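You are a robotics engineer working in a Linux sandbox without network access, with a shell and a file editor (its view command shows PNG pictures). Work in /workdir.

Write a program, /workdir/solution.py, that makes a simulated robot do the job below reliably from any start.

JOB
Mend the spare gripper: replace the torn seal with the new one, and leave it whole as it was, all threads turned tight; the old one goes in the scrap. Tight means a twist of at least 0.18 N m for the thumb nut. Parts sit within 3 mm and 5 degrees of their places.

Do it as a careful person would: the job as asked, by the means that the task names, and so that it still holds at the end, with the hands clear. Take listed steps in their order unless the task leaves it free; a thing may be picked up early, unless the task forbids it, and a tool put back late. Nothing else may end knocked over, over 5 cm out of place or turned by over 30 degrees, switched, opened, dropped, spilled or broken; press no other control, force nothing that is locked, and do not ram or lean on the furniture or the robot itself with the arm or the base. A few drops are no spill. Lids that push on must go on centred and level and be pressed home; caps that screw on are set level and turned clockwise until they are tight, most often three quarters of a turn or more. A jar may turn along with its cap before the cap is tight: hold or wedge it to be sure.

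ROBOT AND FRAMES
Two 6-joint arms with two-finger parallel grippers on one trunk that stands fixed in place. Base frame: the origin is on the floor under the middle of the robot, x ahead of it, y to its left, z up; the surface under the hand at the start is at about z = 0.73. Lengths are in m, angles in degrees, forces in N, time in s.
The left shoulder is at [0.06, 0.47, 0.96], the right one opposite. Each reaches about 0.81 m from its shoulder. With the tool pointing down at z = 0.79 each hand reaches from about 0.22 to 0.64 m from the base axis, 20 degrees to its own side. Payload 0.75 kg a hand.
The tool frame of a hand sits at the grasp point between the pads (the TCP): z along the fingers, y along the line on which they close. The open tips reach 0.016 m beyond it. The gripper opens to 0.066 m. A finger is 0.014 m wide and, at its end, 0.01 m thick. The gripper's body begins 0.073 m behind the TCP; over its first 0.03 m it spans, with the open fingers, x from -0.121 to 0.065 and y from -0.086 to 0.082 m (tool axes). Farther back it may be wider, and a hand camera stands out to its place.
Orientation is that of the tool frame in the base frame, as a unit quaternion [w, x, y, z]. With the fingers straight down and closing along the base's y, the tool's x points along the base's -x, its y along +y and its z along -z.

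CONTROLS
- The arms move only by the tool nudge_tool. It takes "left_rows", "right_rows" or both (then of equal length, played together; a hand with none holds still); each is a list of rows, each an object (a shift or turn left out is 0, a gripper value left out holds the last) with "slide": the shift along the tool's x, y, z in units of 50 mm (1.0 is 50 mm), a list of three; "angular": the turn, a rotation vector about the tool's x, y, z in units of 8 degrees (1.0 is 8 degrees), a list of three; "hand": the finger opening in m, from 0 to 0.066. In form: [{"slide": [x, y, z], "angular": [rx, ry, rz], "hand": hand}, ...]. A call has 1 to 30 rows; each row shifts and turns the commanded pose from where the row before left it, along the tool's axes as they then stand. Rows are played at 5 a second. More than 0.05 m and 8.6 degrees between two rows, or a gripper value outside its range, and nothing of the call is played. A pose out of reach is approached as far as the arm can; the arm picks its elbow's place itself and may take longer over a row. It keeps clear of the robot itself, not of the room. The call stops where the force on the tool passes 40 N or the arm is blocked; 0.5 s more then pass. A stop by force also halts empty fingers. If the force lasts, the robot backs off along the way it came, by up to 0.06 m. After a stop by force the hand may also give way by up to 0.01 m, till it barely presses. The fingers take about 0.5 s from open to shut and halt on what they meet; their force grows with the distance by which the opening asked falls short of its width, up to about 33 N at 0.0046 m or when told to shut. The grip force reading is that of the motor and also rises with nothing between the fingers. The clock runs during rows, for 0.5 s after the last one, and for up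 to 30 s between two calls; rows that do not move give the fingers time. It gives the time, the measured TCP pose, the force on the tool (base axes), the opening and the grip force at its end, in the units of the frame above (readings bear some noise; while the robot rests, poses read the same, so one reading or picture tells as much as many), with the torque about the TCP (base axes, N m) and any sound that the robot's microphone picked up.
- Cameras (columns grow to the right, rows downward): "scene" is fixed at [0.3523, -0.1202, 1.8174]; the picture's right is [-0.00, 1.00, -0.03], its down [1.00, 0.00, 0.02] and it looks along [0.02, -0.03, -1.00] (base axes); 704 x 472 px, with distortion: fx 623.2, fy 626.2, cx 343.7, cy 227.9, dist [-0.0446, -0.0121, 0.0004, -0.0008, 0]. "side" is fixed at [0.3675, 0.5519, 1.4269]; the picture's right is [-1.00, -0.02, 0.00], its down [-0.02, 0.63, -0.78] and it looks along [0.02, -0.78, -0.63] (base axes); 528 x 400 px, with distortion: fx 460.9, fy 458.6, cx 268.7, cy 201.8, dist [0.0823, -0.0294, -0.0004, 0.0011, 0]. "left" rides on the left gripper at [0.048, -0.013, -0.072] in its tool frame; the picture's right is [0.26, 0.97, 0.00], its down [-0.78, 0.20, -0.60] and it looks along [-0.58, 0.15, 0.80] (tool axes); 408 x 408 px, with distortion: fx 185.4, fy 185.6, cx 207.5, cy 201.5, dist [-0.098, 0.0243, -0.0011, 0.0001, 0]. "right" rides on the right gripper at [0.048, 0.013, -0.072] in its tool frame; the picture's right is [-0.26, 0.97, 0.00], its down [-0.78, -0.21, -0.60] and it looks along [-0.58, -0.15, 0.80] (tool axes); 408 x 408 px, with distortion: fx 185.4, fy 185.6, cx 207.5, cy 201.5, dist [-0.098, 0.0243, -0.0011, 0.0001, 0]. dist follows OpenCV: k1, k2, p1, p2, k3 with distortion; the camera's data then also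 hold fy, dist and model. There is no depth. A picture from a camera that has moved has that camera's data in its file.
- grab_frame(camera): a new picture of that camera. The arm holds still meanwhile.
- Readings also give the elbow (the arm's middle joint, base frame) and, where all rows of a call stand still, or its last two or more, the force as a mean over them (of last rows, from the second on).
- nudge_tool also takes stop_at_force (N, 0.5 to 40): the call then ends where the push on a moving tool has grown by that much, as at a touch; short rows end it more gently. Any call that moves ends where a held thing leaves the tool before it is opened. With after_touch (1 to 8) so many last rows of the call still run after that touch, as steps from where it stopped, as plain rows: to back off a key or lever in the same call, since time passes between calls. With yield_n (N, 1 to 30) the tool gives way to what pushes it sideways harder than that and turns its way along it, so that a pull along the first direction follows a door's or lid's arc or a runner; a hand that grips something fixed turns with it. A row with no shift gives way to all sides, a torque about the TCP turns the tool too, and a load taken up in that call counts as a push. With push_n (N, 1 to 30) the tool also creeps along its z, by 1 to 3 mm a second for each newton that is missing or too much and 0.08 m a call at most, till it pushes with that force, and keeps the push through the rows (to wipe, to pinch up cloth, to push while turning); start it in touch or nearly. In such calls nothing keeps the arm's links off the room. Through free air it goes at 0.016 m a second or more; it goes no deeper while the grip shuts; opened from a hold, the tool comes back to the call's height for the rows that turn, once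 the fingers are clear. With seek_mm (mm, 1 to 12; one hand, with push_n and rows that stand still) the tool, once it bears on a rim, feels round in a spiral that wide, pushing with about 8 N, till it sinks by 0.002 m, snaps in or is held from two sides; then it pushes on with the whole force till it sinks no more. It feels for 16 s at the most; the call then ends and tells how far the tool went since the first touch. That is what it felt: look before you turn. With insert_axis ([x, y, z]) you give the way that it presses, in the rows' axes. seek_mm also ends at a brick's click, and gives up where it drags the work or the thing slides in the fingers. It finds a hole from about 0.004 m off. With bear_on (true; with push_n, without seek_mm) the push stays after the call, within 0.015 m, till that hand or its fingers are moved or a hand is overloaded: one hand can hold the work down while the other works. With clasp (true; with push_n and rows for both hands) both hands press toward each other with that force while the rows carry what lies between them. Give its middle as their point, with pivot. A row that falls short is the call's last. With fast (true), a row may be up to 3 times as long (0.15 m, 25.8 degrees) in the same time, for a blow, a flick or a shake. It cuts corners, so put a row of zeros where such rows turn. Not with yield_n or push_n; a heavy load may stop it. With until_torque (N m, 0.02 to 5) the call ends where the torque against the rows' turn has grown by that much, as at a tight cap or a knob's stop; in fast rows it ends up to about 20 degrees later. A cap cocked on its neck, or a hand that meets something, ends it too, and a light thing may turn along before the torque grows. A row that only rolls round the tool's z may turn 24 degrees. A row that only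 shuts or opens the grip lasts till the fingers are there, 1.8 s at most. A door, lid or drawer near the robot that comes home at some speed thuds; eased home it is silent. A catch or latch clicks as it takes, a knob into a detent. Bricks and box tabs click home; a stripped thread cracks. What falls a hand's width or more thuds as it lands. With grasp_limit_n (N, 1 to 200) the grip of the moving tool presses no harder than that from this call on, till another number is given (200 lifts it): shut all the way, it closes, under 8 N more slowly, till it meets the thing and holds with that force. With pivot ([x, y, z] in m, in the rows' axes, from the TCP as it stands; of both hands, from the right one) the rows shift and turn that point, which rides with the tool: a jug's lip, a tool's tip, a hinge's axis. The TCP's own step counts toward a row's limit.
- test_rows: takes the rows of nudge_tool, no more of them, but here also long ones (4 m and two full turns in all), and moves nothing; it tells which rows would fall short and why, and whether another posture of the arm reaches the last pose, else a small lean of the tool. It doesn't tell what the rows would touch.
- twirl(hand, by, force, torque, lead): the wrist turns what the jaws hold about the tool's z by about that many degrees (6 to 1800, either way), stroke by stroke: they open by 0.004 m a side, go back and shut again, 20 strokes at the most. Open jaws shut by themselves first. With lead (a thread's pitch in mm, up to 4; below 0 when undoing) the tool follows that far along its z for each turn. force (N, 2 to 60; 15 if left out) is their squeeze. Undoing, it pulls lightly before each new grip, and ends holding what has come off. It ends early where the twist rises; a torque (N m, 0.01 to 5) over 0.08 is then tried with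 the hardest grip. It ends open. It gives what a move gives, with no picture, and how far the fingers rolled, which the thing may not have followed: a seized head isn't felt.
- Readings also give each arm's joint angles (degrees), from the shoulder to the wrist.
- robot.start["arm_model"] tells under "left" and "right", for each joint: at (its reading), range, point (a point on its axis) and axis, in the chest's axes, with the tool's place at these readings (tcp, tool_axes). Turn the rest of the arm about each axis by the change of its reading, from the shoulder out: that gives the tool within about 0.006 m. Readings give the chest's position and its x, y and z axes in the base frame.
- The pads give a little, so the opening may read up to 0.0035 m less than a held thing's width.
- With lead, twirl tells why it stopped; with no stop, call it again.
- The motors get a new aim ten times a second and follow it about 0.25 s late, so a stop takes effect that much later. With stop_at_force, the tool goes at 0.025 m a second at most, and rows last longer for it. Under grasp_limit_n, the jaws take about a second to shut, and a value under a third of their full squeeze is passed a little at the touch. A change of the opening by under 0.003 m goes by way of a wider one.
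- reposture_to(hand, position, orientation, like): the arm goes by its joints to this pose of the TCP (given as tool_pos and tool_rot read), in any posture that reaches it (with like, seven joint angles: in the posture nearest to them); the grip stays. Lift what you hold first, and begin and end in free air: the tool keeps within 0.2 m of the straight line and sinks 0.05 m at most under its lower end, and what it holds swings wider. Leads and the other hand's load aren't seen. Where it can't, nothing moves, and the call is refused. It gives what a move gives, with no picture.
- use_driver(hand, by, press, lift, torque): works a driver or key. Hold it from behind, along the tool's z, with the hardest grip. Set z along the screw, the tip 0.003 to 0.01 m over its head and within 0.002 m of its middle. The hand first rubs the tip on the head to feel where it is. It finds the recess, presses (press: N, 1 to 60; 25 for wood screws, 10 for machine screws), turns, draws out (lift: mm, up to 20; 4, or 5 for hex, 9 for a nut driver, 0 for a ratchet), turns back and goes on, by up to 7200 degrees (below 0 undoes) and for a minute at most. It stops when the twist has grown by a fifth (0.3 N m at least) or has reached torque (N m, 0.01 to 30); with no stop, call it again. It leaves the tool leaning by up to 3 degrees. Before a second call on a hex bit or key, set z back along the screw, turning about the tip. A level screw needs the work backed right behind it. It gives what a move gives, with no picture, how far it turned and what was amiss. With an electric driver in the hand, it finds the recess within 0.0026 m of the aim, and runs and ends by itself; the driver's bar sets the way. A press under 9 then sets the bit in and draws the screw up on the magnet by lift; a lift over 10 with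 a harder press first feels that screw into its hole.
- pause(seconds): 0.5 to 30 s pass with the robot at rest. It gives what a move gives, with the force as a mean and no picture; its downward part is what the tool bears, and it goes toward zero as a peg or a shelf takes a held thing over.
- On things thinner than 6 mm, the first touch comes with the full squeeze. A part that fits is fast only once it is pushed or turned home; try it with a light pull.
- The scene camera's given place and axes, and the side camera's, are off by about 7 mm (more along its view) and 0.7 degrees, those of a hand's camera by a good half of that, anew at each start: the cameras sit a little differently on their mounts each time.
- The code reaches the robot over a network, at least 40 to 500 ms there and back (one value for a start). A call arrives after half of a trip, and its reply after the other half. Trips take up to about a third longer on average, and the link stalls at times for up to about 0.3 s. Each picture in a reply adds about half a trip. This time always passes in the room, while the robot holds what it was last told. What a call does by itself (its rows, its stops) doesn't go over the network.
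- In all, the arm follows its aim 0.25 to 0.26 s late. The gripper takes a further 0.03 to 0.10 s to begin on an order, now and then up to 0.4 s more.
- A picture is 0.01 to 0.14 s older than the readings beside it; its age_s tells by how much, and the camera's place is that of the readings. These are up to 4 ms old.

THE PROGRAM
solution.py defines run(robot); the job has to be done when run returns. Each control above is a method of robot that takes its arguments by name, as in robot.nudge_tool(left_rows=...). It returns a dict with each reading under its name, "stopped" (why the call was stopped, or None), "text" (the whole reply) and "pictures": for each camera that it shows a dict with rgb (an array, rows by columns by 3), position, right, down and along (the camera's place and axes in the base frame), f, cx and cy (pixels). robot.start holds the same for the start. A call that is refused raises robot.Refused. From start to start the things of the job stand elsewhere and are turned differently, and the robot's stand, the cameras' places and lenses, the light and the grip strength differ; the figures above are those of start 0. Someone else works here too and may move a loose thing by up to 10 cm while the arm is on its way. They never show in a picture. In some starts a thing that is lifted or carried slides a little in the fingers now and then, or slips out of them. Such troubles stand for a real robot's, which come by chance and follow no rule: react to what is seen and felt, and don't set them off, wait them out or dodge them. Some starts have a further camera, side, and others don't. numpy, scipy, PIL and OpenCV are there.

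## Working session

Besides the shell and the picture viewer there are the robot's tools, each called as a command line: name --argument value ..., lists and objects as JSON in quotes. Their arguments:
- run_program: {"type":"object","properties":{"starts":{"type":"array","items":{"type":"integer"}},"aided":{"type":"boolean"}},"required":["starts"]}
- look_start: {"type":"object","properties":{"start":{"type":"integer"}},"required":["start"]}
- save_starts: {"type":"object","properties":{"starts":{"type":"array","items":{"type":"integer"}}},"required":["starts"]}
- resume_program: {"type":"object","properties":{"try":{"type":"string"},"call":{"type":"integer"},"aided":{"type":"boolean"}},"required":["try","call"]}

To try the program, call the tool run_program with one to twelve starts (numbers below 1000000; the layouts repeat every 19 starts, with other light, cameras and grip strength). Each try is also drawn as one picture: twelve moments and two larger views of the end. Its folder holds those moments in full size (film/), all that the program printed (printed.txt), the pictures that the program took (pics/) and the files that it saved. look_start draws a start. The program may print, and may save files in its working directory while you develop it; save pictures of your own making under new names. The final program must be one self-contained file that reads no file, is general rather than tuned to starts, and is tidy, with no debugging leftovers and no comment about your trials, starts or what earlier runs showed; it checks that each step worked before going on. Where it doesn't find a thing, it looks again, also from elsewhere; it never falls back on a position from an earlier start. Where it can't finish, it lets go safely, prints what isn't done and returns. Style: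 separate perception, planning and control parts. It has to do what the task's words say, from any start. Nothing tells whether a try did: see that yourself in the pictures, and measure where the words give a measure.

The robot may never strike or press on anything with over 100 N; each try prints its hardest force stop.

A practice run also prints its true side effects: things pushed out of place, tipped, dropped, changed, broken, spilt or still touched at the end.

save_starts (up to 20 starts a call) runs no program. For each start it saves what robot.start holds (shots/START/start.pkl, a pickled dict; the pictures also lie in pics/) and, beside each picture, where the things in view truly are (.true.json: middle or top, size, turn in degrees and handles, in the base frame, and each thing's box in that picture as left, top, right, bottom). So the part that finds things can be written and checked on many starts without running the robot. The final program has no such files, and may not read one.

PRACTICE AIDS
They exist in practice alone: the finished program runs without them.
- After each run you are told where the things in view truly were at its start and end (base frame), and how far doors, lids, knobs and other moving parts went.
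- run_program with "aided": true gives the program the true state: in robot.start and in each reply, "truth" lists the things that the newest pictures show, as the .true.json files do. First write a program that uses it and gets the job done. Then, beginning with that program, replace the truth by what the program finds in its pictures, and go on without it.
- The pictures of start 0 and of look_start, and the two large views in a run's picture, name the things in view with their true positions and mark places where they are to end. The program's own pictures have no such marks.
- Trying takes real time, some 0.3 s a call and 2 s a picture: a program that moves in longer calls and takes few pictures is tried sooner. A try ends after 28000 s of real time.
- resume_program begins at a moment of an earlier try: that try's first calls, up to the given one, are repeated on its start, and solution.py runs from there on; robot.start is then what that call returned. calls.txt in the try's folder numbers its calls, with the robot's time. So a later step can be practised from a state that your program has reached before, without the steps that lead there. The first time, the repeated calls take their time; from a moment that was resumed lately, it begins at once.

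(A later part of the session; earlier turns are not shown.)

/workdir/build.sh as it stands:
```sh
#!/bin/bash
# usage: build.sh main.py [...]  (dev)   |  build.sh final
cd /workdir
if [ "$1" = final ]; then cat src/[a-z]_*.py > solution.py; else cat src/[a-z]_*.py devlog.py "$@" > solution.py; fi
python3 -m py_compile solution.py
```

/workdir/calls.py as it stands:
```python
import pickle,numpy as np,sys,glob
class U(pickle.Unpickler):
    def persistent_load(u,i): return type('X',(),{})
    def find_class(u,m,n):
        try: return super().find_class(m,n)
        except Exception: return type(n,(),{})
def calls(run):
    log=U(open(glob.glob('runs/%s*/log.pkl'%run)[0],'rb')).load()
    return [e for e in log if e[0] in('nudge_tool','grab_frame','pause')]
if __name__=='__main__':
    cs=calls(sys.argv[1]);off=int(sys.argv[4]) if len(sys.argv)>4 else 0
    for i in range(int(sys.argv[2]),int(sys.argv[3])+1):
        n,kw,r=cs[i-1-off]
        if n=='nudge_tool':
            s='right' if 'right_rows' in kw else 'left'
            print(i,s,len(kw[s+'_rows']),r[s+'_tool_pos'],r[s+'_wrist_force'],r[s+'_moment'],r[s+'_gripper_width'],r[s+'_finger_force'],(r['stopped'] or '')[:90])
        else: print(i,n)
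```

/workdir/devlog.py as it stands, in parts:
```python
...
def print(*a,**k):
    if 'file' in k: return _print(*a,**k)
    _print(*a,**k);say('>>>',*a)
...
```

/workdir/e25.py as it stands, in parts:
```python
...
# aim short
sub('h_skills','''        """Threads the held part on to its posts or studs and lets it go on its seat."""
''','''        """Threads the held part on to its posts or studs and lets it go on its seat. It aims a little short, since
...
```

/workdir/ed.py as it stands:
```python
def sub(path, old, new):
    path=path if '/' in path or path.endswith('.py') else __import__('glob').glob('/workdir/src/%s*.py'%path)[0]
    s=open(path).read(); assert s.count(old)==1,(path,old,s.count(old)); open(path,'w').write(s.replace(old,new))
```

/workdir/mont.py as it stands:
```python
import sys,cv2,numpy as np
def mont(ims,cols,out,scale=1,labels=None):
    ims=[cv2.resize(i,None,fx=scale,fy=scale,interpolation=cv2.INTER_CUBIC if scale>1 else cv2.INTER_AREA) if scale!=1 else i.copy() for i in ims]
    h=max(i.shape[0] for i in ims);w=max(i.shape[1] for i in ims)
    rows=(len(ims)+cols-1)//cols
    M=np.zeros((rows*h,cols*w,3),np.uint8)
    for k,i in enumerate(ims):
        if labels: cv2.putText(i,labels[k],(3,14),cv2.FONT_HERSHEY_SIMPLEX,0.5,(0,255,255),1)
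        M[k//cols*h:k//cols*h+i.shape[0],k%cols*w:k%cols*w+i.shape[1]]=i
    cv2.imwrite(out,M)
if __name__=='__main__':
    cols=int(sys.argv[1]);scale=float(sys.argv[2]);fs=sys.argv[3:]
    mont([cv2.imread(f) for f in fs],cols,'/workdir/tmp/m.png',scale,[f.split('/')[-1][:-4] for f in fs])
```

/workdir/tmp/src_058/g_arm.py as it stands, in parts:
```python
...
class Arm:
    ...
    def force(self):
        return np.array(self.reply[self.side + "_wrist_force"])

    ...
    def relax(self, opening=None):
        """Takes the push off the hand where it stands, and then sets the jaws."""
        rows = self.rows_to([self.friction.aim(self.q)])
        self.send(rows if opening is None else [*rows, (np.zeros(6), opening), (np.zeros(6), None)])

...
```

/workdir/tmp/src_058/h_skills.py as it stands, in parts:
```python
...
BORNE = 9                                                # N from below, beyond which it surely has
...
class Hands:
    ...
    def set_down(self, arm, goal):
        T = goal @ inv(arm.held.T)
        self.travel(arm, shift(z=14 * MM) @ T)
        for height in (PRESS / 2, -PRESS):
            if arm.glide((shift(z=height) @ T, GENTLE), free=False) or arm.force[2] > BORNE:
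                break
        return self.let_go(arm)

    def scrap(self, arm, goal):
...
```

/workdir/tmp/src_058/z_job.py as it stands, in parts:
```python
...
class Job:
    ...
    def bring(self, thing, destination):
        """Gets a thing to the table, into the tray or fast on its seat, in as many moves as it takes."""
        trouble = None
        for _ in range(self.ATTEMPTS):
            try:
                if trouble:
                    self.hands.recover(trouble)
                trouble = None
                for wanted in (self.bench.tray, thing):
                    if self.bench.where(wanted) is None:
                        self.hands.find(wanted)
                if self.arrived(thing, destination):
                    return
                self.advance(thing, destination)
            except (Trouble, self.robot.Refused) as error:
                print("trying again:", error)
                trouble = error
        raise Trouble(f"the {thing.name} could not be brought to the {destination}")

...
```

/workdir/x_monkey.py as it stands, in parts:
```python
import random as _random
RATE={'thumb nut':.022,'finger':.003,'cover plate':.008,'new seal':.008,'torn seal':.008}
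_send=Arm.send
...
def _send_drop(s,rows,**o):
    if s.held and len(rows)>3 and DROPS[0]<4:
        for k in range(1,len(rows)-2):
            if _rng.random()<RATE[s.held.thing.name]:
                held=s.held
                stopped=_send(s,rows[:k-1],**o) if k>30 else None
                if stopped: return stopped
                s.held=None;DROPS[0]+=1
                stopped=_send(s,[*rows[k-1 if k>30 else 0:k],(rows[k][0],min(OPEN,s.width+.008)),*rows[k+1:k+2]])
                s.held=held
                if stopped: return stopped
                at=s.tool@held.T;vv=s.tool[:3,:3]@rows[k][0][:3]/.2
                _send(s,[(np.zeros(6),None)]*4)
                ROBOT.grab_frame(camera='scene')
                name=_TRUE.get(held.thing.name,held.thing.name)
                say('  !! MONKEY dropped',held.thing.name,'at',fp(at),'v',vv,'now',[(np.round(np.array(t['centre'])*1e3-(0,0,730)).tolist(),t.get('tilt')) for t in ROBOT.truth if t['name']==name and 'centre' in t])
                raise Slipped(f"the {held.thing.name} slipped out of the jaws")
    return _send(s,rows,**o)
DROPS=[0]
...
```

```bash
cd /workdir; python3 - <<'EOF'
from ed import sub
sub('h_skills','''free=False) or arm.force[2] > BORNE:
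                break
''','''free=False) or arm.force[2] > BORNE:
                arm.relax()
                break
''')
sub('z_job','''for wanted in (self.bench.tray, thing):''','''for wanted in (self.bench.tray, *self.bench.fingers, thing):''')
s=open('x_monkey.py').read()
s=s.replace("RATE={'thumb nut':.022,'finger':.003,'cover plate':.008,'new seal':.008,'torn seal':.008}","RATE={'thumb nut':.012,'finger':.007,'cover plate':.035,'new seal':.008,'torn seal':.008}")
s=s.replace("if s.held and len(rows)>3 and DROPS[0]<4:","if s.held and len(rows)>12 and DROPS[0]<3:")
open('x_monkey2.py','w').write(s)
EOF
diff -r tmp/src_058 src; ./build.sh x_monkey2.py
```

```text
diff -r tmp/src_058/f_planning.py src/f_planning.py
291c291,292
<     """Spots cost more the longer the ways to and from them are, and the more they are in other things' ways."""
---
>     """Spots cost more the longer the ways to and from them are, and the more they are in other things' ways. A finger
>     should not stand where it could topple over the table's edge."""
294a296
>     cost += 12 * (kind is FINGER) * np.maximum(PLATFORM[:, 0].max() + 0.115 - spots[:, 0], 0)
diff -r tmp/src_058/h_skills.py src/h_skills.py
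134a135
>                 arm.relax()
diff -r tmp/src_058/z_job.py src/z_job.py
128c128
<                 for wanted in (self.bench.tray, thing):
---
>                 for wanted in (self.bench.tray, *self.bench.fingers, thing):
```

run_program --starts '[9,14,15,18,19,22,10,27]' --aided true

```text
start 9: the program ran to its end; ended at 1238 s after 487 calls; force stops 0; side effects: none; picture: runs/059_start9/film.png
truly, at the start (base frame, m): seal middle [0.362, 0.076, 0.749], turned -78.0 degrees; cover plate middle [0.414, -0.13, 0.856], turned -90.0 degrees; thumb nut middle [0.414, -0.067, 0.869], turned -90.0 degrees; gripper finger middle [0.414, -0.107, 0.901], turned -90.0 degrees; thumb nut middle [0.414, -0.193, 0.869], turned -90.0 degrees; gripper finger middle [0.414, -0.153, 0.901], turned 90.0 degrees; torn seal middle [0.414, -0.13, 0.847], turned -90.0 degrees; scrap top [0.504, -0.4, 0.733], turned -90.0 degrees; seal block middle [0.362, 0.076, 0.737], turned -78.0 degrees; scrap tray middle [0.504, -0.4, 0.745], turned -90.0 degrees
truly, at the end (base frame, m): seal middle [0.415, -0.131, 0.847], turned -90.0 degrees; cover plate middle [0.414, -0.13, 0.856], turned -90.0 degrees; thumb nut middle [0.414, -0.067, 0.869], turned -122.0 degrees; gripper finger middle [0.414, -0.107, 0.901], turned -89.0 degrees; thumb nut middle [0.414, -0.193, 0.869], turned 17.0 degrees; gripper finger middle [0.414, -0.153, 0.901], turned 91.0 degrees; torn seal middle [0.512, -0.402, 0.739], turned 87.0 degrees; scrap top [0.517, -0.408, 0.733], turned -93.0 degrees; scrap tray middle [0.517, -0.408, 0.745], turned -93.0 degrees; seal block middle [0.361, 0.075, 0.737], turned -78.0 degrees
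trying again: the thumb nut slipped out of the jaws
trying again: the cover plate slipped out of the jaws
trying again: the torn seal slipped out of the jaws
trying again: the cover plate is not where it was
trying again: there is no way to take the cover plate
trying again: the finger is not where it was

start 14: the program ran to its end; ended at 1123 s after 320 calls; force stops 0; side effects: none; picture: runs/059_start14/film.png
truly, at the start (base frame, m): seal middle [0.372, 0.09, 0.749], turned -115.0 degrees; cover plate middle [0.414, -0.13, 0.856], turned -90.0 degrees; thumb nut middle [0.414, -0.067, 0.869], turned -90.0 degrees; gripper finger middle [0.414, -0.107, 0.901], turned -90.0 degrees; thumb nut middle [0.414, -0.193, 0.869], turned -90.0 degrees; gripper finger middle [0.414, -0.153, 0.901], turned 90.0 degrees; torn seal middle [0.414, -0.13, 0.847], turned -90.0 degrees; scrap top [0.504, -0.4, 0.733], turned -90.0 degrees; seal block middle [0.372, 0.09, 0.737], turned -115.0 degrees; scrap tray middle [0.504, -0.4, 0.745], turned -90.0 degrees; leaflet middle [0.708, -0.166, 0.863], turned -86.0 degrees
truly, at the end (base frame, m): seal middle [0.414, -0.13, 0.847], turned 90.0 degrees; cover plate middle [0.113, -0.206, 0.05], turned -89.0 degrees; thumb nut middle [0.296, -0.201, 0.738], turned -89.0 degrees; gripper finger middle [0.527, -0.19, 0.742], turned 133.0 degrees; thumb nut middle [0.328, -0.153, 0.738], turned 25.0 degrees; gripper finger middle [0.383, -0.496, 0.769], turned 28.0 degrees; torn seal middle [0.506, -0.399, 0.739], turned -90.0 degrees; scrap top [0.499, -0.4, 0.733], turned -90.0 degrees; garnish board middle [0.349, 0.445, 0.803], turned 0.0 degrees; garnish board middle [0.349, 0.49, 0.803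], turned 0.0 degrees; garnish board middle [0.349, 0.535, 0.803], turned 0.0 degrees; board block middle [0.349, 0.49, 0.743], turned -90.0 degrees; beaker middle [0.514, 0.445, 0.771], turned 90.0 degrees; scrap tray middle [0.499, -0.4, 0.745], turned -90.0 degrees; beaker middle [0.514, 0.545, 0.771], turned 90.0 degrees; seal block middle [0.372, 0.09, 0.737], turned -115.0 degrees
trying again: the finger slipped out of the jaws
trying again: the thumb nut slipped out of the jaws
trying again: the cover plate slipped out of the jaws
trying again: the cover plate is not where it was
trying again: there is no way to take the cover plate
trying again: the cover plate is not where it was
trying again: the cover plate is not where it was
trying again: the cover plate is not where it was
trying again: there is no way to take the cover plate
trying again: the cover plate is not where it was
trying again: the cover plate is not where it was
trying again: there is no way to take the cover plate
trying again: the cover plate is not where it was
trying again: there is no way to take the cover plate
trying again: there is no way to take the cover plate
trying again: the cover plate is not where it was
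trying again: the cover plate is not where it was
trying again: the cover plate is not where it was
trying again: there is no way to take the cover plate
trying again: the cover plate is not where it was
trying again: the cover plate is not where it was
trying again: the cover plate is not where it was
trying again: the cover plate lies otherwise than planned
trying again: the cover plate is not where it was
trying again: there is no way to take the cover plate
stopped: the cover plate could not be brought to the seat
not done: cover plate to the seat
not done: thumb nut to the seat
not done: thumb nut to the seat
not done: finger to the seat
not done: finger to the seat

start 15: the program ran to its end; ended at 584 s after 210 calls; force stops 0; side effects: none; picture: runs/059_start15/film.png
truly, at the start (base frame, m): seal middle [0.373, 0.084, 0.749], turned -66.0 degrees; cover plate middle [0.414, -0.13, 0.856], turned -90.0 degrees; thumb nut middle [0.414, -0.067, 0.869], turned -90.0 degrees; gripper finger middle [0.414, -0.107, 0.901], turned -90.0 degrees; thumb nut middle [0.414, -0.193, 0.869], turned -90.0 degrees; gripper finger middle [0.414, -0.153, 0.901], turned 90.0 degrees; torn seal middle [0.414, -0.13, 0.847], turned -90.0 degrees; scrap top [0.504, -0.4, 0.733], turned -90.0 degrees; seal block middle [0.373, 0.084, 0.737], turned -66.0 degrees; scrap tray middle [0.504, -0.4, 0.745], turned -90.0 degrees; leaflet middle [0.682, -0.028, 0.863], turned -92.0 degrees; garnish board middle [0.349, 0.445, 0.803], turned 0.0 degrees
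truly, at the end (base frame, m): 
trying again: the thumb nut slipped out of the jaws
stopped: the thumb nut cannot be found
not done: thumb nut to the table
not done: cover plate to the table
not done: torn seal to the tray
not done: new seal to the seat
not done: cover plate to the seat
not done: thumb nut to the seat
not done: thumb nut to the seat
not done: finger to the seat
not done: finger to the seat

start 18: the program ran to its end; ended at 1584 s after 615 calls; force stops 2, the hardest at 42 N; side effects: gr scrap was pushed out of place; gr scrap was dropped, not set down; picture: runs/059_start18/film.png
truly, at the start (base frame, m): seal middle [0.415, 0.107, 0.749], turned -129.0 degrees; cover plate middle [0.364, -0.18, 0.856], turned -90.0 degrees; thumb nut middle [0.364, -0.117, 0.869], turned -90.0 degrees; gripper finger middle [0.364, -0.157, 0.901], turned -90.0 degrees; thumb nut middle [0.364, -0.243, 0.869], turned -90.0 degrees; gripper finger middle [0.364, -0.203, 0.901], turned 90.0 degrees; torn seal middle [0.364, -0.18, 0.847], turned -90.0 degrees; scrap top [0.454, -0.45, 0.733], turned -90.0 degrees; garnish board middle [0.299, 0.485, 0.803], turned 0.0 degrees; garnish board middle [0.299, 0.44, 0.803], turned 0.0 degrees; garnish board middle [0.299, 0.395, 0.803], turned 0.0 degrees; beaker middle [0.464, 0.495, 0.771], turned 90.0 degrees; beaker middle [0.464, 0.395, 0.771], turned 90.0 degrees; board block middle [0.299, 0.44, 0.743], turned -90.0 degrees; scrap tray middle [0.454, -0.45, 0.745], turned -90.0 degrees; leaflet middle [0.663, 0.74, 0.863], turned -90.0 degrees
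truly, at the end (base frame, m): seal middle [0.363, -0.18, 0.847], turned 90.0 degrees; cover plate middle [0.364, -0.18, 0.856], turned -90.0 degrees; thumb nut middle [0.364, -0.243, 0.869], turned -121.0 degrees; gripper finger middle [0.364, -0.157, 0.901], turned -89.0 degrees; thumb nut middle [0.364, -0.117, 0.869], turned -87.0 degrees; gripper finger middle [0.364, -0.203, 0.901], turned 92.0 degrees; torn seal middle [0.434, -0.545, 0.739], turned -19.0 degrees; scrap top [0.432, -0.546, 0.733], turned 161.0 degrees; garnish board middle [0.299, 0.395, 0.803], turned 0.0 degrees; garnish board middle [0.299, 0.44, 0.803], turned 0.0 degrees; garnish board middle [0.299, 0.485, 0.803], turned 0.0 degrees; board block middle [0.299, 0.44, 0.743], turned -90.0 degrees; beaker middle [0.464, 0.395, 0.771], turned 90.0 degrees; beaker middle [0.464, 0.495, 0.771], turned 90.0 degrees; scrap tray middle [0.432, -0.546, 0.745], turned 161.0 degrees; seal block middle [0.416, 0.106, 0.737], turned -129.0 degrees
trying again: the cover plate slipped out of the jaws
trying again: the torn seal slipped out of the jaws
trying again: the torn seal slipped out of the jaws
trying again: the torn seal is not where it was
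trying again: the torn seal cannot be pushed that way
trying again: the torn seal cannot be pushed that way
trying again: the torn seal lies otherwise than planned
trying again: there is no way to take the torn seal
trying again: there is no way to take the torn seal
trying again: the torn seal slipped out of the jaws
trying again: the new seal is not where it was
trying again: the thumb nut is not where it was
trying again: the thumb nut slipped out of the jaws
trying again: the thumb nut is not where it was
trying again: the finger is not where it was

start 19: the program ran to its end; ended at 939 s after 381 calls; force stops 0; side effects: none; picture: runs/059_start19/film.png
truly, at the start (base frame, m): seal middle [0.376, 0.017, 0.749], turned -83.0 degrees; cover plate middle [0.414, -0.13, 0.856], turned -90.0 degrees; thumb nut middle [0.414, -0.067, 0.869], turned -90.0 degrees; gripper finger middle [0.414, -0.107, 0.901], turned -90.0 degrees; thumb nut middle [0.414, -0.193, 0.869], turned -90.0 degrees; gripper finger middle [0.414, -0.153, 0.901], turned 90.0 degrees; torn seal middle [0.414, -0.13, 0.847], turned -90.0 degrees; scrap top [0.504, -0.4, 0.733], turned -90.0 degrees; garnish board middle [0.349, 0.535, 0.803], turned 0.0 degrees; garnish board middle [0.349, 0.49, 0.803], turned 0.0 degrees; beaker middle [0.514, 0.545, 0.771], turned 90.0 degrees; garnish board middle [0.349, 0.445, 0.803], turned 0.0 degrees; board block middle [0.349, 0.49, 0.743], turned -90.0 degrees; beaker middle [0.514, 0.445, 0.771], turned 90.0 degrees; leaflet middle [0.713, 0.79, 0.863], turned -90.0 degrees; scrap tray middle [0.504, -0.4, 0.745], turned -90.0 degrees
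truly, at the end (base frame, m): seal middle [0.414, -0.13, 0.847], turned -90.0 degrees; cover plate middle [0.415, -0.13, 0.856], turned -90.0 degrees; thumb nut middle [0.414, -0.067, 0.869], turned -87.0 degrees; gripper finger middle [0.414, -0.107, 0.901], turned -89.0 degrees; thumb nut middle [0.414, -0.193, 0.869], turned -94.0 degrees; gripper finger middle [0.414, -0.153, 0.901], turned 90.0 degrees; torn seal middle [0.502, -0.399, 0.739], turned -89.0 degrees; scrap top [0.498, -0.4, 0.733], turned -90.0 degrees; garnish board middle [0.349, 0.445, 0.803], turned 0.0 degrees; garnish board middle [0.349, 0.49, 0.803], turned 0.0 degrees; garnish board middle [0.349, 0.535, 0.803], turned 0.0 degrees; board block middle [0.349, 0.49, 0.743], turned -90.0 degrees; beaker middle [0.514, 0.445, 0.771], turned 90.0 degrees; scrap tray middle [0.498, -0.4, 0.745], turned -90.0 degrees; beaker middle [0.514, 0.545, 0.771], turned 90.0 degrees
trying again: the cover plate slipped out of the jaws

start 22: the program ran to its end; ended at 678 s after 290 calls; force stops 23, the hardest at 66 N; side effects: none; picture: runs/059_start22/film.png
truly, at the start (base frame, m): seal middle [0.303, 0.013, 0.749], turned -54.0 degrees; cover plate middle [0.364, -0.18, 0.856], turned -90.0 degrees; thumb nut middle [0.364, -0.117, 0.869], turned -90.0 degrees; gripper finger middle [0.364, -0.157, 0.901], turned -90.0 degrees; thumb nut middle [0.364, -0.243, 0.869], turned -90.0 degrees; gripper finger middle [0.364, -0.203, 0.901], turned 90.0 degrees; torn seal middle [0.364, -0.18, 0.847], turned -90.0 degrees; scrap top [0.454, -0.45, 0.733], turned -90.0 degrees; garnish board middle [0.299, 0.485, 0.803], turned 0.0 degrees; garnish board middle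 [0.299, 0.44, 0.803], turned 0.0 degrees; garnish board middle [0.299, 0.395, 0.803], turned 0.0 degrees; beaker middle [0.464, 0.495, 0.771], turned 90.0 degrees; beaker middle [0.464, 0.395, 0.771], turned 90.0 degrees; board block middle [0.299, 0.44, 0.743], turned -90.0 degrees; scrap tray middle [0.454, -0.45, 0.745], turned -90.0 degrees; leaflet middle [0.646, -0.166, 0.863], turned -95.0 degrees
truly, at the end (base frame, m): seal middle [0.365, -0.179, 0.847], turned -90.0 degrees; cover plate middle [0.241, -0.41, 0.734], turned -75.0 degrees; thumb nut middle [0.338, -0.491, 0.738], turned -86.0 degrees; gripper finger middle [0.286, -0.249, 0.742], turned -174.0 degrees; thumb nut middle [0.541, -0.46, 0.738], turned -58.0 degrees; gripper finger middle [0.47, -0.281, 0.769], turned 120.0 degrees; torn seal middle [0.459, -0.448, 0.739], turned -90.0 degrees; scrap top [0.452, -0.45, 0.733], turned -90.0 degrees; garnish board middle [0.299, 0.395, 0.803], turned 0.0 degrees; garnish board middle [0.299, 0.44, 0.803], turned 0.0 degrees; garnish board middle [0.299, 0.485, 0.803], turned 0.0 degrees; board block middle [0.299, 0.44, 0.743], turned -90.0 degrees; beaker middle [0.464, 0.395, 0.771], turned 90.0 degrees; beaker middle [0.464, 0.495, 0.771], turned 90.0 degrees; scrap tray middle [0.452, -0.45, 0.745], turned -90.0 degrees
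trying again: the finger slipped out of the jaws
trying again: the thumb nut slipped out of the jaws
trying again: the thumb nut slipped out of the jaws
trying again: the cover plate is not where it was
trying again: the cover plate cannot be pushed that way
trying again: the cover plate cannot be pushed that way
trying again: the cover plate cannot be pushed that way
trying again: the cover plate cannot be pushed that way
trying again: the cover plate cannot be pushed that way
trying again: the cover plate cannot be pushed that way
trying again: the cover plate cannot be pushed that way
trying again: the cover plate cannot be pushed that way
trying again: the cover plate cannot be pushed that way
trying again: the cover plate cannot be pushed that way
trying again: the cover plate cannot be pushed that way
trying again: the cover plate cannot be pushed that way
trying again: the cover plate cannot be pushed that way
trying again: the cover plate cannot be pushed that way
trying again: the cover plate cannot be pushed that way
trying again: the cover plate cannot be pushed that way
trying again: the cover plate cannot be pushed that way
trying again: the cover plate cannot be pushed that way
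trying again: the cover plate cannot be pushed that way
trying again: the cover plate cannot be pushed that way
trying again: the cover plate cannot be pushed that way
trying again: the cover plate cannot be pushed that way
trying again: the cover plate cannot be pushed that way
stopped: the cover plate could not be brought to the seat
not done: cover plate to the seat
not done: thumb nut to the seat
not done: thumb nut to the seat
not done: finger to the seat
not done: finger to the seat

start 10: the program ran to its end; ended at 1089 s after 460 calls; force stops 0; side effects: none; picture: runs/059_start10/film.png
truly, at the start (base frame, m): seal middle [0.369, 0.078, 0.749], turned -100.0 degrees; cover plate middle [0.364, -0.13, 0.856], turned -90.0 degrees; thumb nut middle [0.364, -0.067, 0.869], turned -90.0 degrees; gripper finger middle [0.364, -0.107, 0.901], turned -90.0 degrees; thumb nut middle [0.364, -0.193, 0.869], turned -90.0 degrees; gripper finger middle [0.364, -0.153, 0.901], turned 90.0 degrees; torn seal middle [0.364, -0.13, 0.847], turned -90.0 degrees; scrap top [0.454, -0.4, 0.733], turned -90.0 degrees; seal block middle [0.369, 0.078, 0.737], turned -100.0 degrees; scrap tray middle [0.454, -0.4, 0.745], turned -90.0 degrees; leaflet middle [0.638, -0.074, 0.863], turned -87.0 degrees
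truly, at the end (base frame, m): seal middle [0.363, -0.129, 0.847], turned -90.0 degrees; cover plate middle [0.364, -0.129, 0.856], turned -90.0 degrees; thumb nut middle [0.364, -0.067, 0.869], turned -128.0 degrees; gripper finger middle [0.364, -0.107, 0.901], turned -89.0 degrees; thumb nut middle [0.364, -0.193, 0.869], turned 45.0 degrees; gripper finger middle [0.364, -0.153, 0.901], turned 91.0 degrees; torn seal middle [0.456, -0.4, 0.739], turned -89.0 degrees; scrap top [0.453, -0.399, 0.733], turned -90.0 degrees; garnish board middle [0.299, 0.445, 0.803], turned 0.0 degrees; garnish board middle [0.299, 0.49, 0.803], turned 0.0 degrees; garnish board middle [0.299, 0.535, 0.803], turned 0.0 degrees; beaker middle [0.464, 0.445, 0.771], turned 90.0 degrees; board block middle [0.299, 0.49, 0.743], turned -90.0 degrees; scrap tray middle [0.453, -0.399, 0.745], turned -90.0 degrees; beaker middle [0.464, 0.545, 0.771], turned 90.0 degrees; seal block middle [0.369, 0.078, 0.737], turned -100.0 degrees
trying again: the finger slipped out of the jaws
trying again: the thumb nut slipped out of the jaws
trying again: the thumb nut is not where it was
trying again: the thumb nut slipped out of the jaws

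start 27: the program ran to its end; ended at 1075 s after 450 calls; force stops 0; side effects: none; picture: runs/059_start27/film.png
truly, at the start (base frame, m): seal middle [0.448, 0.038, 0.749], turned -63.0 degrees; cover plate middle [0.414, -0.13, 0.856], turned -90.0 degrees; thumb nut middle [0.414, -0.067, 0.869], turned -90.0 degrees; gripper finger middle [0.414, -0.107, 0.901], turned -90.0 degrees; thumb nut middle [0.414, -0.193, 0.869], turned -90.0 degrees; gripper finger middle [0.414, -0.153, 0.901], turned 90.0 degrees; torn seal middle [0.414, -0.13, 0.847], turned -90.0 degrees; scrap top [0.389, -0.281, 0.733], turned -21.0 degrees; seal block middle [0.448, 0.038, 0.737], turned -63.0 degrees; scrap tray middle [0.389, -0.281, 0.745], turned -21.0 degrees; leaflet middle [0.673, -0.024, 0.863], turned -95.0 degrees
truly, at the end (base frame, m): seal middle [0.414, -0.129, 0.847], turned -90.0 degrees; cover plate middle [0.415, -0.129, 0.856], turned -90.0 degrees; thumb nut middle [0.414, -0.067, 0.869], turned 22.0 degrees; gripper finger middle [0.414, -0.107, 0.901], turned -90.0 degrees; thumb nut middle [0.414, -0.193, 0.869], turned 105.0 degrees; gripper finger middle [0.414, -0.153, 0.901], turned 90.0 degrees; torn seal middle [0.402, -0.29, 0.739], turned -20.0 degrees; scrap top [0.394, -0.283, 0.733], turned -16.0 degrees; garnish board middle [0.349, 0.445, 0.803], turned 0.0 degrees; scrap tray middle [0.394, -0.283, 0.745], turned -16.0 degrees; board block middle [0.349, 0.49, 0.743], turned -90.0 degrees; beaker middle [0.514, 0.445, 0.771], turned 90.0 degrees
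trying again: the thumb nut slipped out of the jaws
trying again: the thumb nut slipped out of the jaws
trying again: the thumb nut slipped out of the jaws
trying again: the thumb nut slipped out of the jaws
```

```bash
cd /workdir; grep -h "MONKEY" runs/059_start{9,14,15,18,19,22,10,27}/dev.txt | cut -c1-200; echo; grep -n "BRING cover plate seat" runs/059_start22/dev.txt; awk '/BRING cover plate table/,/BRING torn/' runs/059_start22/dev.txt | cut -c1-190 | tail -6; awk '/BRING cover plate seat/,0' runs/059_start22/dev.txt | cut -c1-190 | head -42
```

```text
 135  330   !! MONKEY dropped thumb nut at (414.9 -187.6 160.2 yaw -75 tilt 3) v [ 0.   -0.    0.03] now [([295.0, -199.0, 8.0], 0), ([469.0, -253.0, 12.0], 90)]
 148  360   !! MONKEY dropped cover plate at (378.9 -206.2 175.3 yaw -7 tilt 0) v [-0.06 -0.13 -0.01] now [([246.0, -130.0, 4.0], 0)]
 160  394   !! MONKEY dropped torn seal at (434.0 -294.1 153.8 yaw -0 tilt 0) v [ 0.01 -0.09 -0.04] now [([543.0, -309.0, 35.0], 180)]
  27   67   !! MONKEY dropped finger at (475.8 -179.8 166.6 yaw -15 tilt 0) v [ 0.05 -0.07 -0.17] now [([527.0, -190.0, 12.0], 93), ([414.0, -153.0, 171.0], 0)]
 144  345   !! MONKEY dropped thumb nut at (321.7 -148.1 110.0 yaw 77 tilt 0) v [-0.01  0.01 -0.02] now [([292.0, -201.0, 8.0], 0), ([328.0, -152.0, 8.0], 0)]
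 157  373   !! MONKEY dropped cover plate at (344.1 -280.9 123.6 yaw -13 tilt 0) v [-0.05 -0.09 -0.09] now [([86.0, -221.0, -636.0], 86)]
 143  348   !! MONKEY dropped thumb nut at (381.8 -177.3 170.6 yaw -154 tilt 0) v [-0.01  0.01 -0.01] now []
 153  363   !! MONKEY dropped cover plate at (468.4 -201.5 93.6 yaw 0 tilt 0) v [ 0.06 -0.02 -0.1 ] now [([452.0, -197.0, 4.0], 0)]
 166  390   !! MONKEY dropped torn seal at (383.7 -299.7 173.4 yaw 1 tilt 0) v [ 0.01 -0.12 -0.01] now [([486.0, -348.0, 33.0], 166)]
 270  747   !! MONKEY dropped torn seal at (418.4 -515.5 180.9 yaw -100 tilt 1) v [-0.13 -0.09 -0.01] now []
 146  364   !! MONKEY dropped cover plate at (360.3 -317.4 36.2 yaw -14 tilt 0) v [-0.   -0.06 -0.15] now [([366.0, -297.0, 4.0], 0)]
  26   59   !! MONKEY dropped finger at (394.3 -185.5 237.3 yaw -38 tilt 0) v [ 0.02 -0.04  0.03] now [([381.0, -176.0, 170.0], 0), ([364.0, -203.0, 171.0], 0)]
  94  222   !! MONKEY dropped thumb nut at (339.9 -488.3 10.1 yaw 0 tilt 1) v [ 0.    0.   -0.01] now [([338.0, -491.0, 8.0], 0), ([364.0, -243.0, 139.0], 0)]
 144  336   !! MONKEY dropped thumb nut at (556.1 -471.9 45.3 yaw -7 tilt 0) v [ 0.02 -0.03 -0.03] now [([338.0, -491.0, 8.0], 0), ([541.0, -460.0, 8.0], 0)]
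  27   63   !! MONKEY dropped finger at (362.3 -106.0 159.8 yaw -1 tilt 0) v [ 0.   -0.    0.04] now [([364.0, -107.0, 172.0], 0), ([364.0, -153.0, 171.0], 0)]
 100  228   !! MONKEY dropped thumb nut at (359.5 -127.0 177.8 yaw -113 tilt 1) v [-0.01 -0.04 -0.  ] now [([362.0, -89.0, 144.0], 77), ([364.0, -193.0, 139.0], 0)]
 116  272   !! MONKEY dropped thumb nut at (360.7 -229.4 184.2 yaw -103 tilt 68) v [ 0.01 -0.08 -0.01] now [([340.0, -164.0, 139.0], 180), ([364.0, -193.0, 139.0], 0)]
  88  217   !! MONKEY dropped thumb nut at (543.7 -444.1 37.0 yaw -36 tilt 0) v [ 0.   -0.05 -0.02] now [([541.0, -419.0, 8.0], 0), ([414.0, -193.0, 139.0], 0)]
 137  333   !! MONKEY dropped thumb nut at (458.6 -292.8 127.8 yaw 177 tilt 1) v [ 0.01 -0.04 -0.02] now [([541.0, -419.0, 8.0], 0), ([457.0, -277.0, 12.0], 0)]
 150  360   !! MONKEY dropped thumb nut at (478.9 -333.9 54.8 yaw 142 tilt 0) v [ 0.03 -0.07  0.03] now [([541.0, -419.0, 8.0], 0), ([467.0, -295.0, 12.0], 0)]

152: 193  445 BRING cover plate seat
 157  366   went right (307.4 -371.4 29.5 yaw 105 lean 0) miss [-2.62 -1.42 -1.43] F [-1.2 -0.2 -4.1]
 159  370   let go (313.1 -368.8 3.8 yaw 15 tilt 0) F [-0.9 -1.2  4.8]
 160  372   grip 65.6 tool (312.7 -368.8 17.8 yaw 105 lean 0) part  F [-0.1  0.9 -0.3] w 65.7
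 162  375   locate p22 cover plate (314.0 -368.4 1.0 yaw 15 tilt 0) m1.00/n328 [1.0 0.1 -2.8 | 0.0 0.0 0.3] true-bel [-1.97 -3.56 -1.48] tilt 0
 162  375 CHECKPOINT 05
 162  375 BRING torn seal tray
 193  445 BRING cover plate seat
 193  445  plan right final cost 0.16 from (313.4 -369.0 -2.5 yaw 15 tilt 0) tool (313.4 -369.0 15.0 yaw 105 lean 0) to (365.0 -177.2 119.5 yaw -0 tilt 0) tool (365.0 -177.2 137.0 yaw 90 lea
 194  449   went right (311.1 -368.8 51.0 yaw 105 lean 0) miss [-2.32  0.13 -1.59] F [ 0.2 -1.  -0.7]
 195  449   search p29 scrap tray () None m0.98/n41 m1.00/n37 m1.00/n36  0.2s
 195  449   locate p29 cover plate None m0.09/n313 expected (313.4 -369.0 -0.1 yaw 15 tilt 0) true-bel [-67.39 -38.03  -0.39] tilt 0
 195  449 >>> trying again: the cover plate is not where it was
 196  454   went right (314.1 -369.4 198.5 yaw -0 lean 0) miss [ 0.66 -0.39  0.92] F [-0.8 -0.4 -1.4]
 197  454   search p30 cover plate (False,) (247.2 -404.0 -1.2 yaw 17 tilt 2) m0.99/n327 m0.99/n327 m0.44/n236 true-bel [-1.09 -2.97  0.73] tilt 0 0.6s
 197  454  plan NONE 0.0s
 197  454  push right Claw (247.2 -404.0 -1.2 yaw 17 tilt 2) (258.7 -429.8 23.3 yaw -0 lean 12) (325.4 -412.0 23.3 yaw -0 lean 12) 0.6s
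 198  459   went right (265.4 -428.2 67.8 yaw 0 lean 12) miss [-2.7   1.66  0.48] F [-2.3 -0.4 -2.2]
 199  459   locate p31 cover plate (247.2 -404.8 -0.1 yaw 17 tilt 0) m1.00/n294 [-0.2 -0.8 1.2 | -0.2 2.1 -0.1] true-bel [-1.23 -2.23 -0.45] tilt 0
 200  462   ! stopped in row 12 (right hand): the force on the tool passed its limit at 51 N (the readings are from after the stop); the commanded pose is now the measured one None
 201  465 >>> trying again: the cover plate cannot be pushed that way
 201  465  plan NONE 0.0s
 201  465  push right Claw (247.2 -404.8 -0.1 yaw 17 tilt 0) (258.9 -430.5 24.6 yaw -0 lean 12) (325.6 -412.7 24.6 yaw -0 lean 12) 0.6s
 202  468   went right (267.1 -430.8 66.2 yaw 0 lean 12) miss [-1.17 -0.23 -2.37] F [ 1.2 -0.2 -0.2]
 203  468   locate p32 cover plate (247.3 -406.3 0.2 yaw 17 tilt 0) m1.00/n295 [-0.4 -1.5 0.3 | 0.0 0.0 0.1] true-bel [-0.3  -2.74 -0.74] tilt 0
 204  471   ! stopped in row 13 (right hand): the force on the tool passed its limit at 53 N (the readings are from after the stop); the commanded pose is now the measured one None
 205  474 >>> trying again: the cover plate cannot be pushed that way
 205  474  plan NONE 0.0s
 205  474  push right Claw (247.3 -406.3 0.2 yaw 17 tilt 0) (259.0 -432.0 24.8 yaw -0 lean 12) (354.7 -406.4 24.8 yaw -0 lean 12) 0.6s
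 206  477   went right (267.6 -432.1 71.2 yaw -0 lean 12) miss [-0.81 -0.04  2.35] F [ 1.5 -0.6 -1.8]
 207  477   locate p33 cover plate (247.3 -406.3 -0.1 yaw 17 tilt 0) m1.00/n299 [0.0 0.0 -0.3 | 0.0 0.0 -0.1] true-bel [-1.31 -2.74 -0.41] tilt 0
 208  481   ! stopped in row 14 (right hand): the force on the tool passed its limit at 61 N (the readings are from after the stop); the commanded pose is now the measured one None
 209  484 >>> trying again: the cover plate cannot be pushed that way
 209  484  plan NONE 0.0s
 209  484  push right Claw (247.3 -406.3 -0.1 yaw 17 tilt 0) (259.0 -432.0 24.5 yaw -0 lean 12) (354.6 -406.4 24.5 yaw -0 lean 12) 0.6s
 210  487   went right (267.9 -432.8 70.5 yaw 0 lean 12) miss [-0.43 -0.82  1.97] F [-0.7 -0.5 -0.6]
 211  487   locate p34 cover plate (246.7 -406.3 0.0 yaw 17 tilt 0) m1.00/n303 [-0.6 0.1 0.1 | 0.0 0.0 -0.1] true-bel [-0.72 -2.71 -0.53] tilt 0
 212  490   ! stopped in row 13 (right hand): the force on the tool passed its limit at 64 N (the readings are from after the stop); the commanded pose is now the measured one None
 213  493 >>> trying again: the cover plate cannot be pushed that way
 213  493  plan NONE 0.0s
 213  493  push right Claw (246.7 -406.3 0.0 yaw 17 tilt 0) (258.4 -432.1 24.6 yaw -0 lean 12) (354.0 -406.5 24.6 yaw -0 lean 12) 0.6s
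 214  496   went right (267.7 -431.9 71.1 yaw -0 lean 12) miss [-0.02  0.22  2.48] F [ 0.   0.4 -0.1]
 215  496   locate p35 cover plate (246.7 -406.2 -0.0 yaw 17 tilt 0) m1.00/n306 [0.0 0.1 -0.1 | 0.0 0.0 -0.1] true-bel [-0.71 -2.77 -0.47] tilt 0
 216  500   ! stopped in row 14 (right hand): the force on the tool passed its limit at 65 N (the readings are from after the stop); the commanded pose is now the measured one None
 217  503 >>> trying again: the cover plate cannot be pushed that way
 217  503  plan NONE 0.0s
 217  503  push right Claw (246.7 -406.2 -0.0 yaw 17 tilt 0) (258.3 -432.0 24.6 yaw -0 lean 12) (354.0 -406.4 24.6 yaw -0 lean 12) 0.6s
 218  506   went right (266.4 -432.6 70.6 yaw 0 lean 12) miss [-1.31 -0.62  2.01] F [-0.4 -0.5 -2.2]
 219  506   locate p36 cover plate (246.6 -406.4 -0.2 yaw 17 tilt 0) m1.00/n299 [-0.2 -0.1 -0.2 | 0.0 0.0 -0.0] true-bel [-0.57 -2.64 -0.32] tilt 0
```

```bash
cd /workdir; cat src/f_rake.py
```

```text
# ----------------------------------------------------------------------------
# Planning: pushing a thing out of a nook in which the hand cannot take it
# ----------------------------------------------------------------------------

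RAKE_GRASPS = [Grasp(mm(0, -7, 68), (side, 0, 0), DOWN, 0, 6 * MM, 0, 19.5 * MM, 0, False) for side in (1, -1)]
PRONGS, RUN_UP, STEP_IN = 12 * MM, 9 * MM, 45 * MM       # the jaws' opening; the ways to the thing and down behind it
SLIDES = np.arange(0.015, 0.26, 0.015)


def attitudes(leans, stride):
    """Turns of the tool that lean it so far any way round, at yaws a stride apart; each with its lean."""
    return [(lean, turn(*lean * DEG * rot((0, 0, bearing * DEG))[:, 0]) @ turn(z=yaw * DEG) @ FLIP)
            for lean in leans for bearing in range(0, 360 if lean else 1, 45) for yaw in range(0, 360, stride)]


STANCES = sorted(((0.004 * lean + 0.04 * abs(stance[0, 1]) + 10 * abs(aside) + 12 * height, stance, aside, height)
                  for lean, stance in attitudes((0, 10, 20, 32), 90) for aside in mm(0, 8, -8)
                  for height in mm(4.5, 8.5, 35)), key=lambda stance: stance[0])


class Pusher:
    """An arm's bare jaws or, with the plan that takes it by its tip, a loose finger that reaches deeper."""

    def __init__(self, arm, rake=None):
        self.arm, self.rake, self.cost = arm, rake, 0.3 if rake else 0.0
        self.opening, self.press = None if rake else PRONGS, 0.0
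        self.points = hand_points(rake.hold.grasp.width if rake else PRONGS)
        if rake:
            self.points = np.r_[self.points, apply(rake.hold.T, thing_points(FINGER))]

    def fits(self, T, terrain):
        return terrain.room(T, self.points) > 0 and strain(self.arm, T) < 0.1

    def gets_away(self, T, terrain):
        above = backed(T, STEP_IN)
        return (terrain.clearance(above, self.points) > 0 and strain(self.arm, above) < 0.1 and
                self.fits(backed(T, STEP_IN / 2), terrain) and forearm_clear(self.arm, T, terrain))

    def starts(self, points, way, terrain):
        """Poses of the tool with which it stands right behind the points, as (cost, pose), the cheapest first."""
        lowest = points[:, 2].min()
        ground = lowest if lowest > terrain.level + BODY_UNDER else terrain.level
        frame = upright((*points.mean(0)[:2], ground), np.arctan2(way[1], way[0]))
        rear, top = apply(inv(frame), points)[:, 0].min(), points[:, 2].max() - ground
        for cost, stance, aside, height in STANCES:
            turned = apply(stance, self.points)
            above = turned[:, 2] - turned[:, 2].min()
            pushing = above < top - height
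            if height < top - 4 * MM and np.all(self.points[pushing, 2] > WRIST[:, 2].max()):
                T = frame @ shift(rear - RUN_UP - turned[pushing, 0].max(), aside - turned[above < 6 * MM, 1].mean(),
                                  height - turned[:, 2].min()) @ stance
                if self.fits(T, terrain) and self.gets_away(T, terrain):
                    yield self.cost + cost, T


class Claw(Pusher):
    """An arm's shut jaws, whose tips bear on a slot or a hole of a slab at this place to drag it off a wall."""

    def __init__(self, arm, place, terrain):
        super().__init__(arm)
        self.cost, self.opening, self.press, self.points, self.poses = 0.1, 0.0, 2 * MM, hand_points(0), []
        for lean, stance in attitudes((0, 12, 22, 32, 42, 50), 30):
            tips = apply(stance, self.points[self.points[:, 2] > 0])
            tips = tips[tips[:, 2] < tips[:, 2].min() + 4 * MM]
            for along in (SLOT_Y, -SLOT_Y, STUD_Y, -STUD_Y):
                T = shift(*apply(place, (0, along, 7.5 * MM)) - (*tips.mean(0)[:2], tips[:, 2].min())) @ stance
                if self.fits(T, terrain) and self.gets_away(T, terrain):
                    self.poses.append((self.cost + 0.003 * lean + abs(along), T))

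    def starts(self, points, way, terrain):
        return sorted(self.poses, key=lambda start: start[0])


def openness(arms, point, terrain):
    """The share of the ways round in which a hand could stand upright on the table at a point."""
    poses = [upright((*point[:2], terrain.level + 25 * MM), yaw * DEG) @ FLIP for yaw in range(0, 360, 30)]
    return np.mean([terrain.clearance(T, hand_points(OPEN)) > 0 and min(strain(arm, T) for arm in arms) < 0.06
                    for T in poses])


def slides(bench, arms, thing, terrain):
    """The directions in which a thing can slide, each with the merits of where it gets to, step by step.
    A slab that leans on something is best pushed off it."""
    kind, base, tight = thing.kind, bench.height_of(thing), Terrain(bench, thing, 0.0)
    barriers = np.where(bench.inland, tight.height if base > BODY_UNDER else tight.floor, np.inf) + bench.level
    place, core = bench.where(thing), thing_points(kind)
    core = apply(place, core - np.clip(core - kind.middle, -4 * MM, 4 * MM))
    core = core[barriers[cells(core)] < core[:, 2] + 3 * MM]
    downhill = kind.slab * np.sign(place[2, 2]) * place[:3, 2]

    def free(move):
        swept = core + np.linspace(0, 1, 2 + int(np.linalg.norm(move) / (3 * MM)))[:, None, None] * move
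        return np.all(barriers[cells(swept)] < core[:, 2] + 3 * MM)

    def merit(way, length):
        end = apply(place, kind.middle) + length * way
        out = min(np.linalg.norm((end - bench.stand[:3, 3])[:2]), 0.15)
        room = np.sqrt(openness(arms, end, terrain)) + 3 * out + 8 * min(terrain.empty[cells(end)], 25 * MM)
        room += 10 * min(end[0] - PLATFORM[:, 0].max(), 0.1)
        return room + 30 * min(length, 0.045) * (way @ downhill) - 1.2 * length - (length < 0.025)

    for angle in np.arange(0, 360, 15) * DEG:
        way = rot((0, 0, angle))[:, 0]
        merits = [merit(way, length) for length in takewhile(lambda length: free(length * way), SLIDES)]
        if len(merits) > 1:
            yield way, merits


def plan_push(bench, arms, thing):
    """What to push a thing with, and the tool's poses where the stroke starts and ends; or None."""
    before, after, pushers = Terrain(bench), Terrain(bench, thing), [Pusher(arm) for arm in arms]
    for finger, arm in product(bench.fingers, arms):
        if finger is not thing and finger.loose is not None:
            place, terrain = bench.where(finger), Terrain(bench, finger)
            pushers += [Pusher(arm, Plan(arm, hold, place, T, place, cost))
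                        for cost, T, hold in islice(feasible_grasps(arm, finger, place, terrain, RAKE_GRASPS), 1)]
    pushers += [Claw(arm, bench.where(thing), after) for arm in arms if thing.kind.slab]
    points = apply(bench.where(thing), thing_points(thing.kind))

    @lru_cache(None)
    def still_stuck(*move):
        T = shift(*move) @ bench.where(thing)
        T = shift(z=bench.ground(apply(T, thing.kind.middle), thing) - bench.level - bench.height_of(thing)) @ T
        return not any(any(feasible_grasps(arm, thing, T, after, GRASPS[thing.kind])) for arm in arms)

    best, bound = None, -np.inf
    ways = sorted(slides(bench, arms, thing, after), key=lambda slide: -max(slide[1]))
    for (way, merits), pusher in product(ways, pushers):
        for cost, start in pusher.starts(points, way, before) if max(merits) - pusher.cost > bound else ():
            if max(merits) - cost <= bound:
                break
            for length, merit in zip(SLIDES, merits):
                end = shift(*(length + RUN_UP) * way) @ start
                if not pusher.fits(end, after):
                    break
                if merit - cost > bound and pusher.gets_away(end, after):
                    worth = merit - cost - 0.6 * still_stuck(*length * way)
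                    if worth > bound:
                        best, bound = (pusher, start, end), worth
    return best
```

```bash
cd /workdir; python3 calls.py 059_start22 198 209; ls runs/059_start22/film; python3 - <<'EOF'
import cv2,glob
from mont import mont
fs=sorted(glob.glob('runs/059_start22/film/*.png'))
ps=sorted(glob.glob('runs/059_start22/pics/*_right.png'))
print(ps[24:31])
mont([cv2.imread(f) for f in fs[8:11]+[ps[25],ps[26],'runs/059_start22/pics/000_scene.png']],3,'tmp/m.png',0.8)
EOF
```

```text
198 right 12 [0.2664, -0.4333, 0.7979] [-2.3, -0.4, -2.2] [0.02, -0.11, 0.05] 0.0 25.3 
199 grab_frame
200 right 15 [0.2603, -0.4356, 0.7573] [-0.3, -0.7, 1.6] [-0.02, 0.01, -0.03] 0.0 0.0 stopped in row 12 (right hand): the force on the tool passed its limit at 51 N (the readin
201 right 12 [0.2701, -0.4366, 0.8013] [-2.5, 0.5, 0.1] [0.02, -0.09, 0.02] 0.0 0.0 
202 right 8 [0.2681, -0.4359, 0.7963] [1.2, -0.2, -0.2] [-0.05, 0.07, 0.03] 0.0 0.1 
203 grab_frame
204 right 15 [0.2617, -0.4356, 0.7566] [-0.3, 2.1, 3.8] [0.02, -0.16, 0.03] 0.0 0.0 stopped in row 13 (right hand): the force on the tool passed its limit at 53 N (the readin
205 right 12 [0.2718, -0.4371, 0.8053] [1.2, 0.3, -0.1] [0.02, 0.0, -0.02] 0.0 0.2 
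206 right 8 [0.2686, -0.4373, 0.8014] [1.5, -0.6, -1.8] [-0.02, 0.08, 0.05] 0.0 0.1 
207 grab_frame
208 right 17 [0.2582, -0.4367, 0.7565] [0.1, 0.3, 3.8] [0.1, -0.17, -0.03] 0.0 0.0 stopped in row 14 (right hand): the force on the tool passed its limit at 61 N (the readin
209 right 12 [0.2692, -0.4384, 0.805] [-0.5, -0.4, 0.2] [0.03, -0.05, -0.03] 0.0 0.0 
00_0s.png
01_28s.png
02_67s.png
03_99s.png
04_130s.png
05_166s.png
06_222s.png
07_279s.png
08_336s.png
09_419s.png
10_582s.png
11_678s.png
['runs/059_start22/pics/235_right.png', 'runs/059_start22/pics/237_right.png', 'runs/059_start22/pics/242_right.png', 'runs/059_start22/pics/246_right.png', 'runs/059_start22/pics/250_right.png', 'runs/059_start22/pics/255_right.png', 'runs/059_start22/pics/259_right.png']
```

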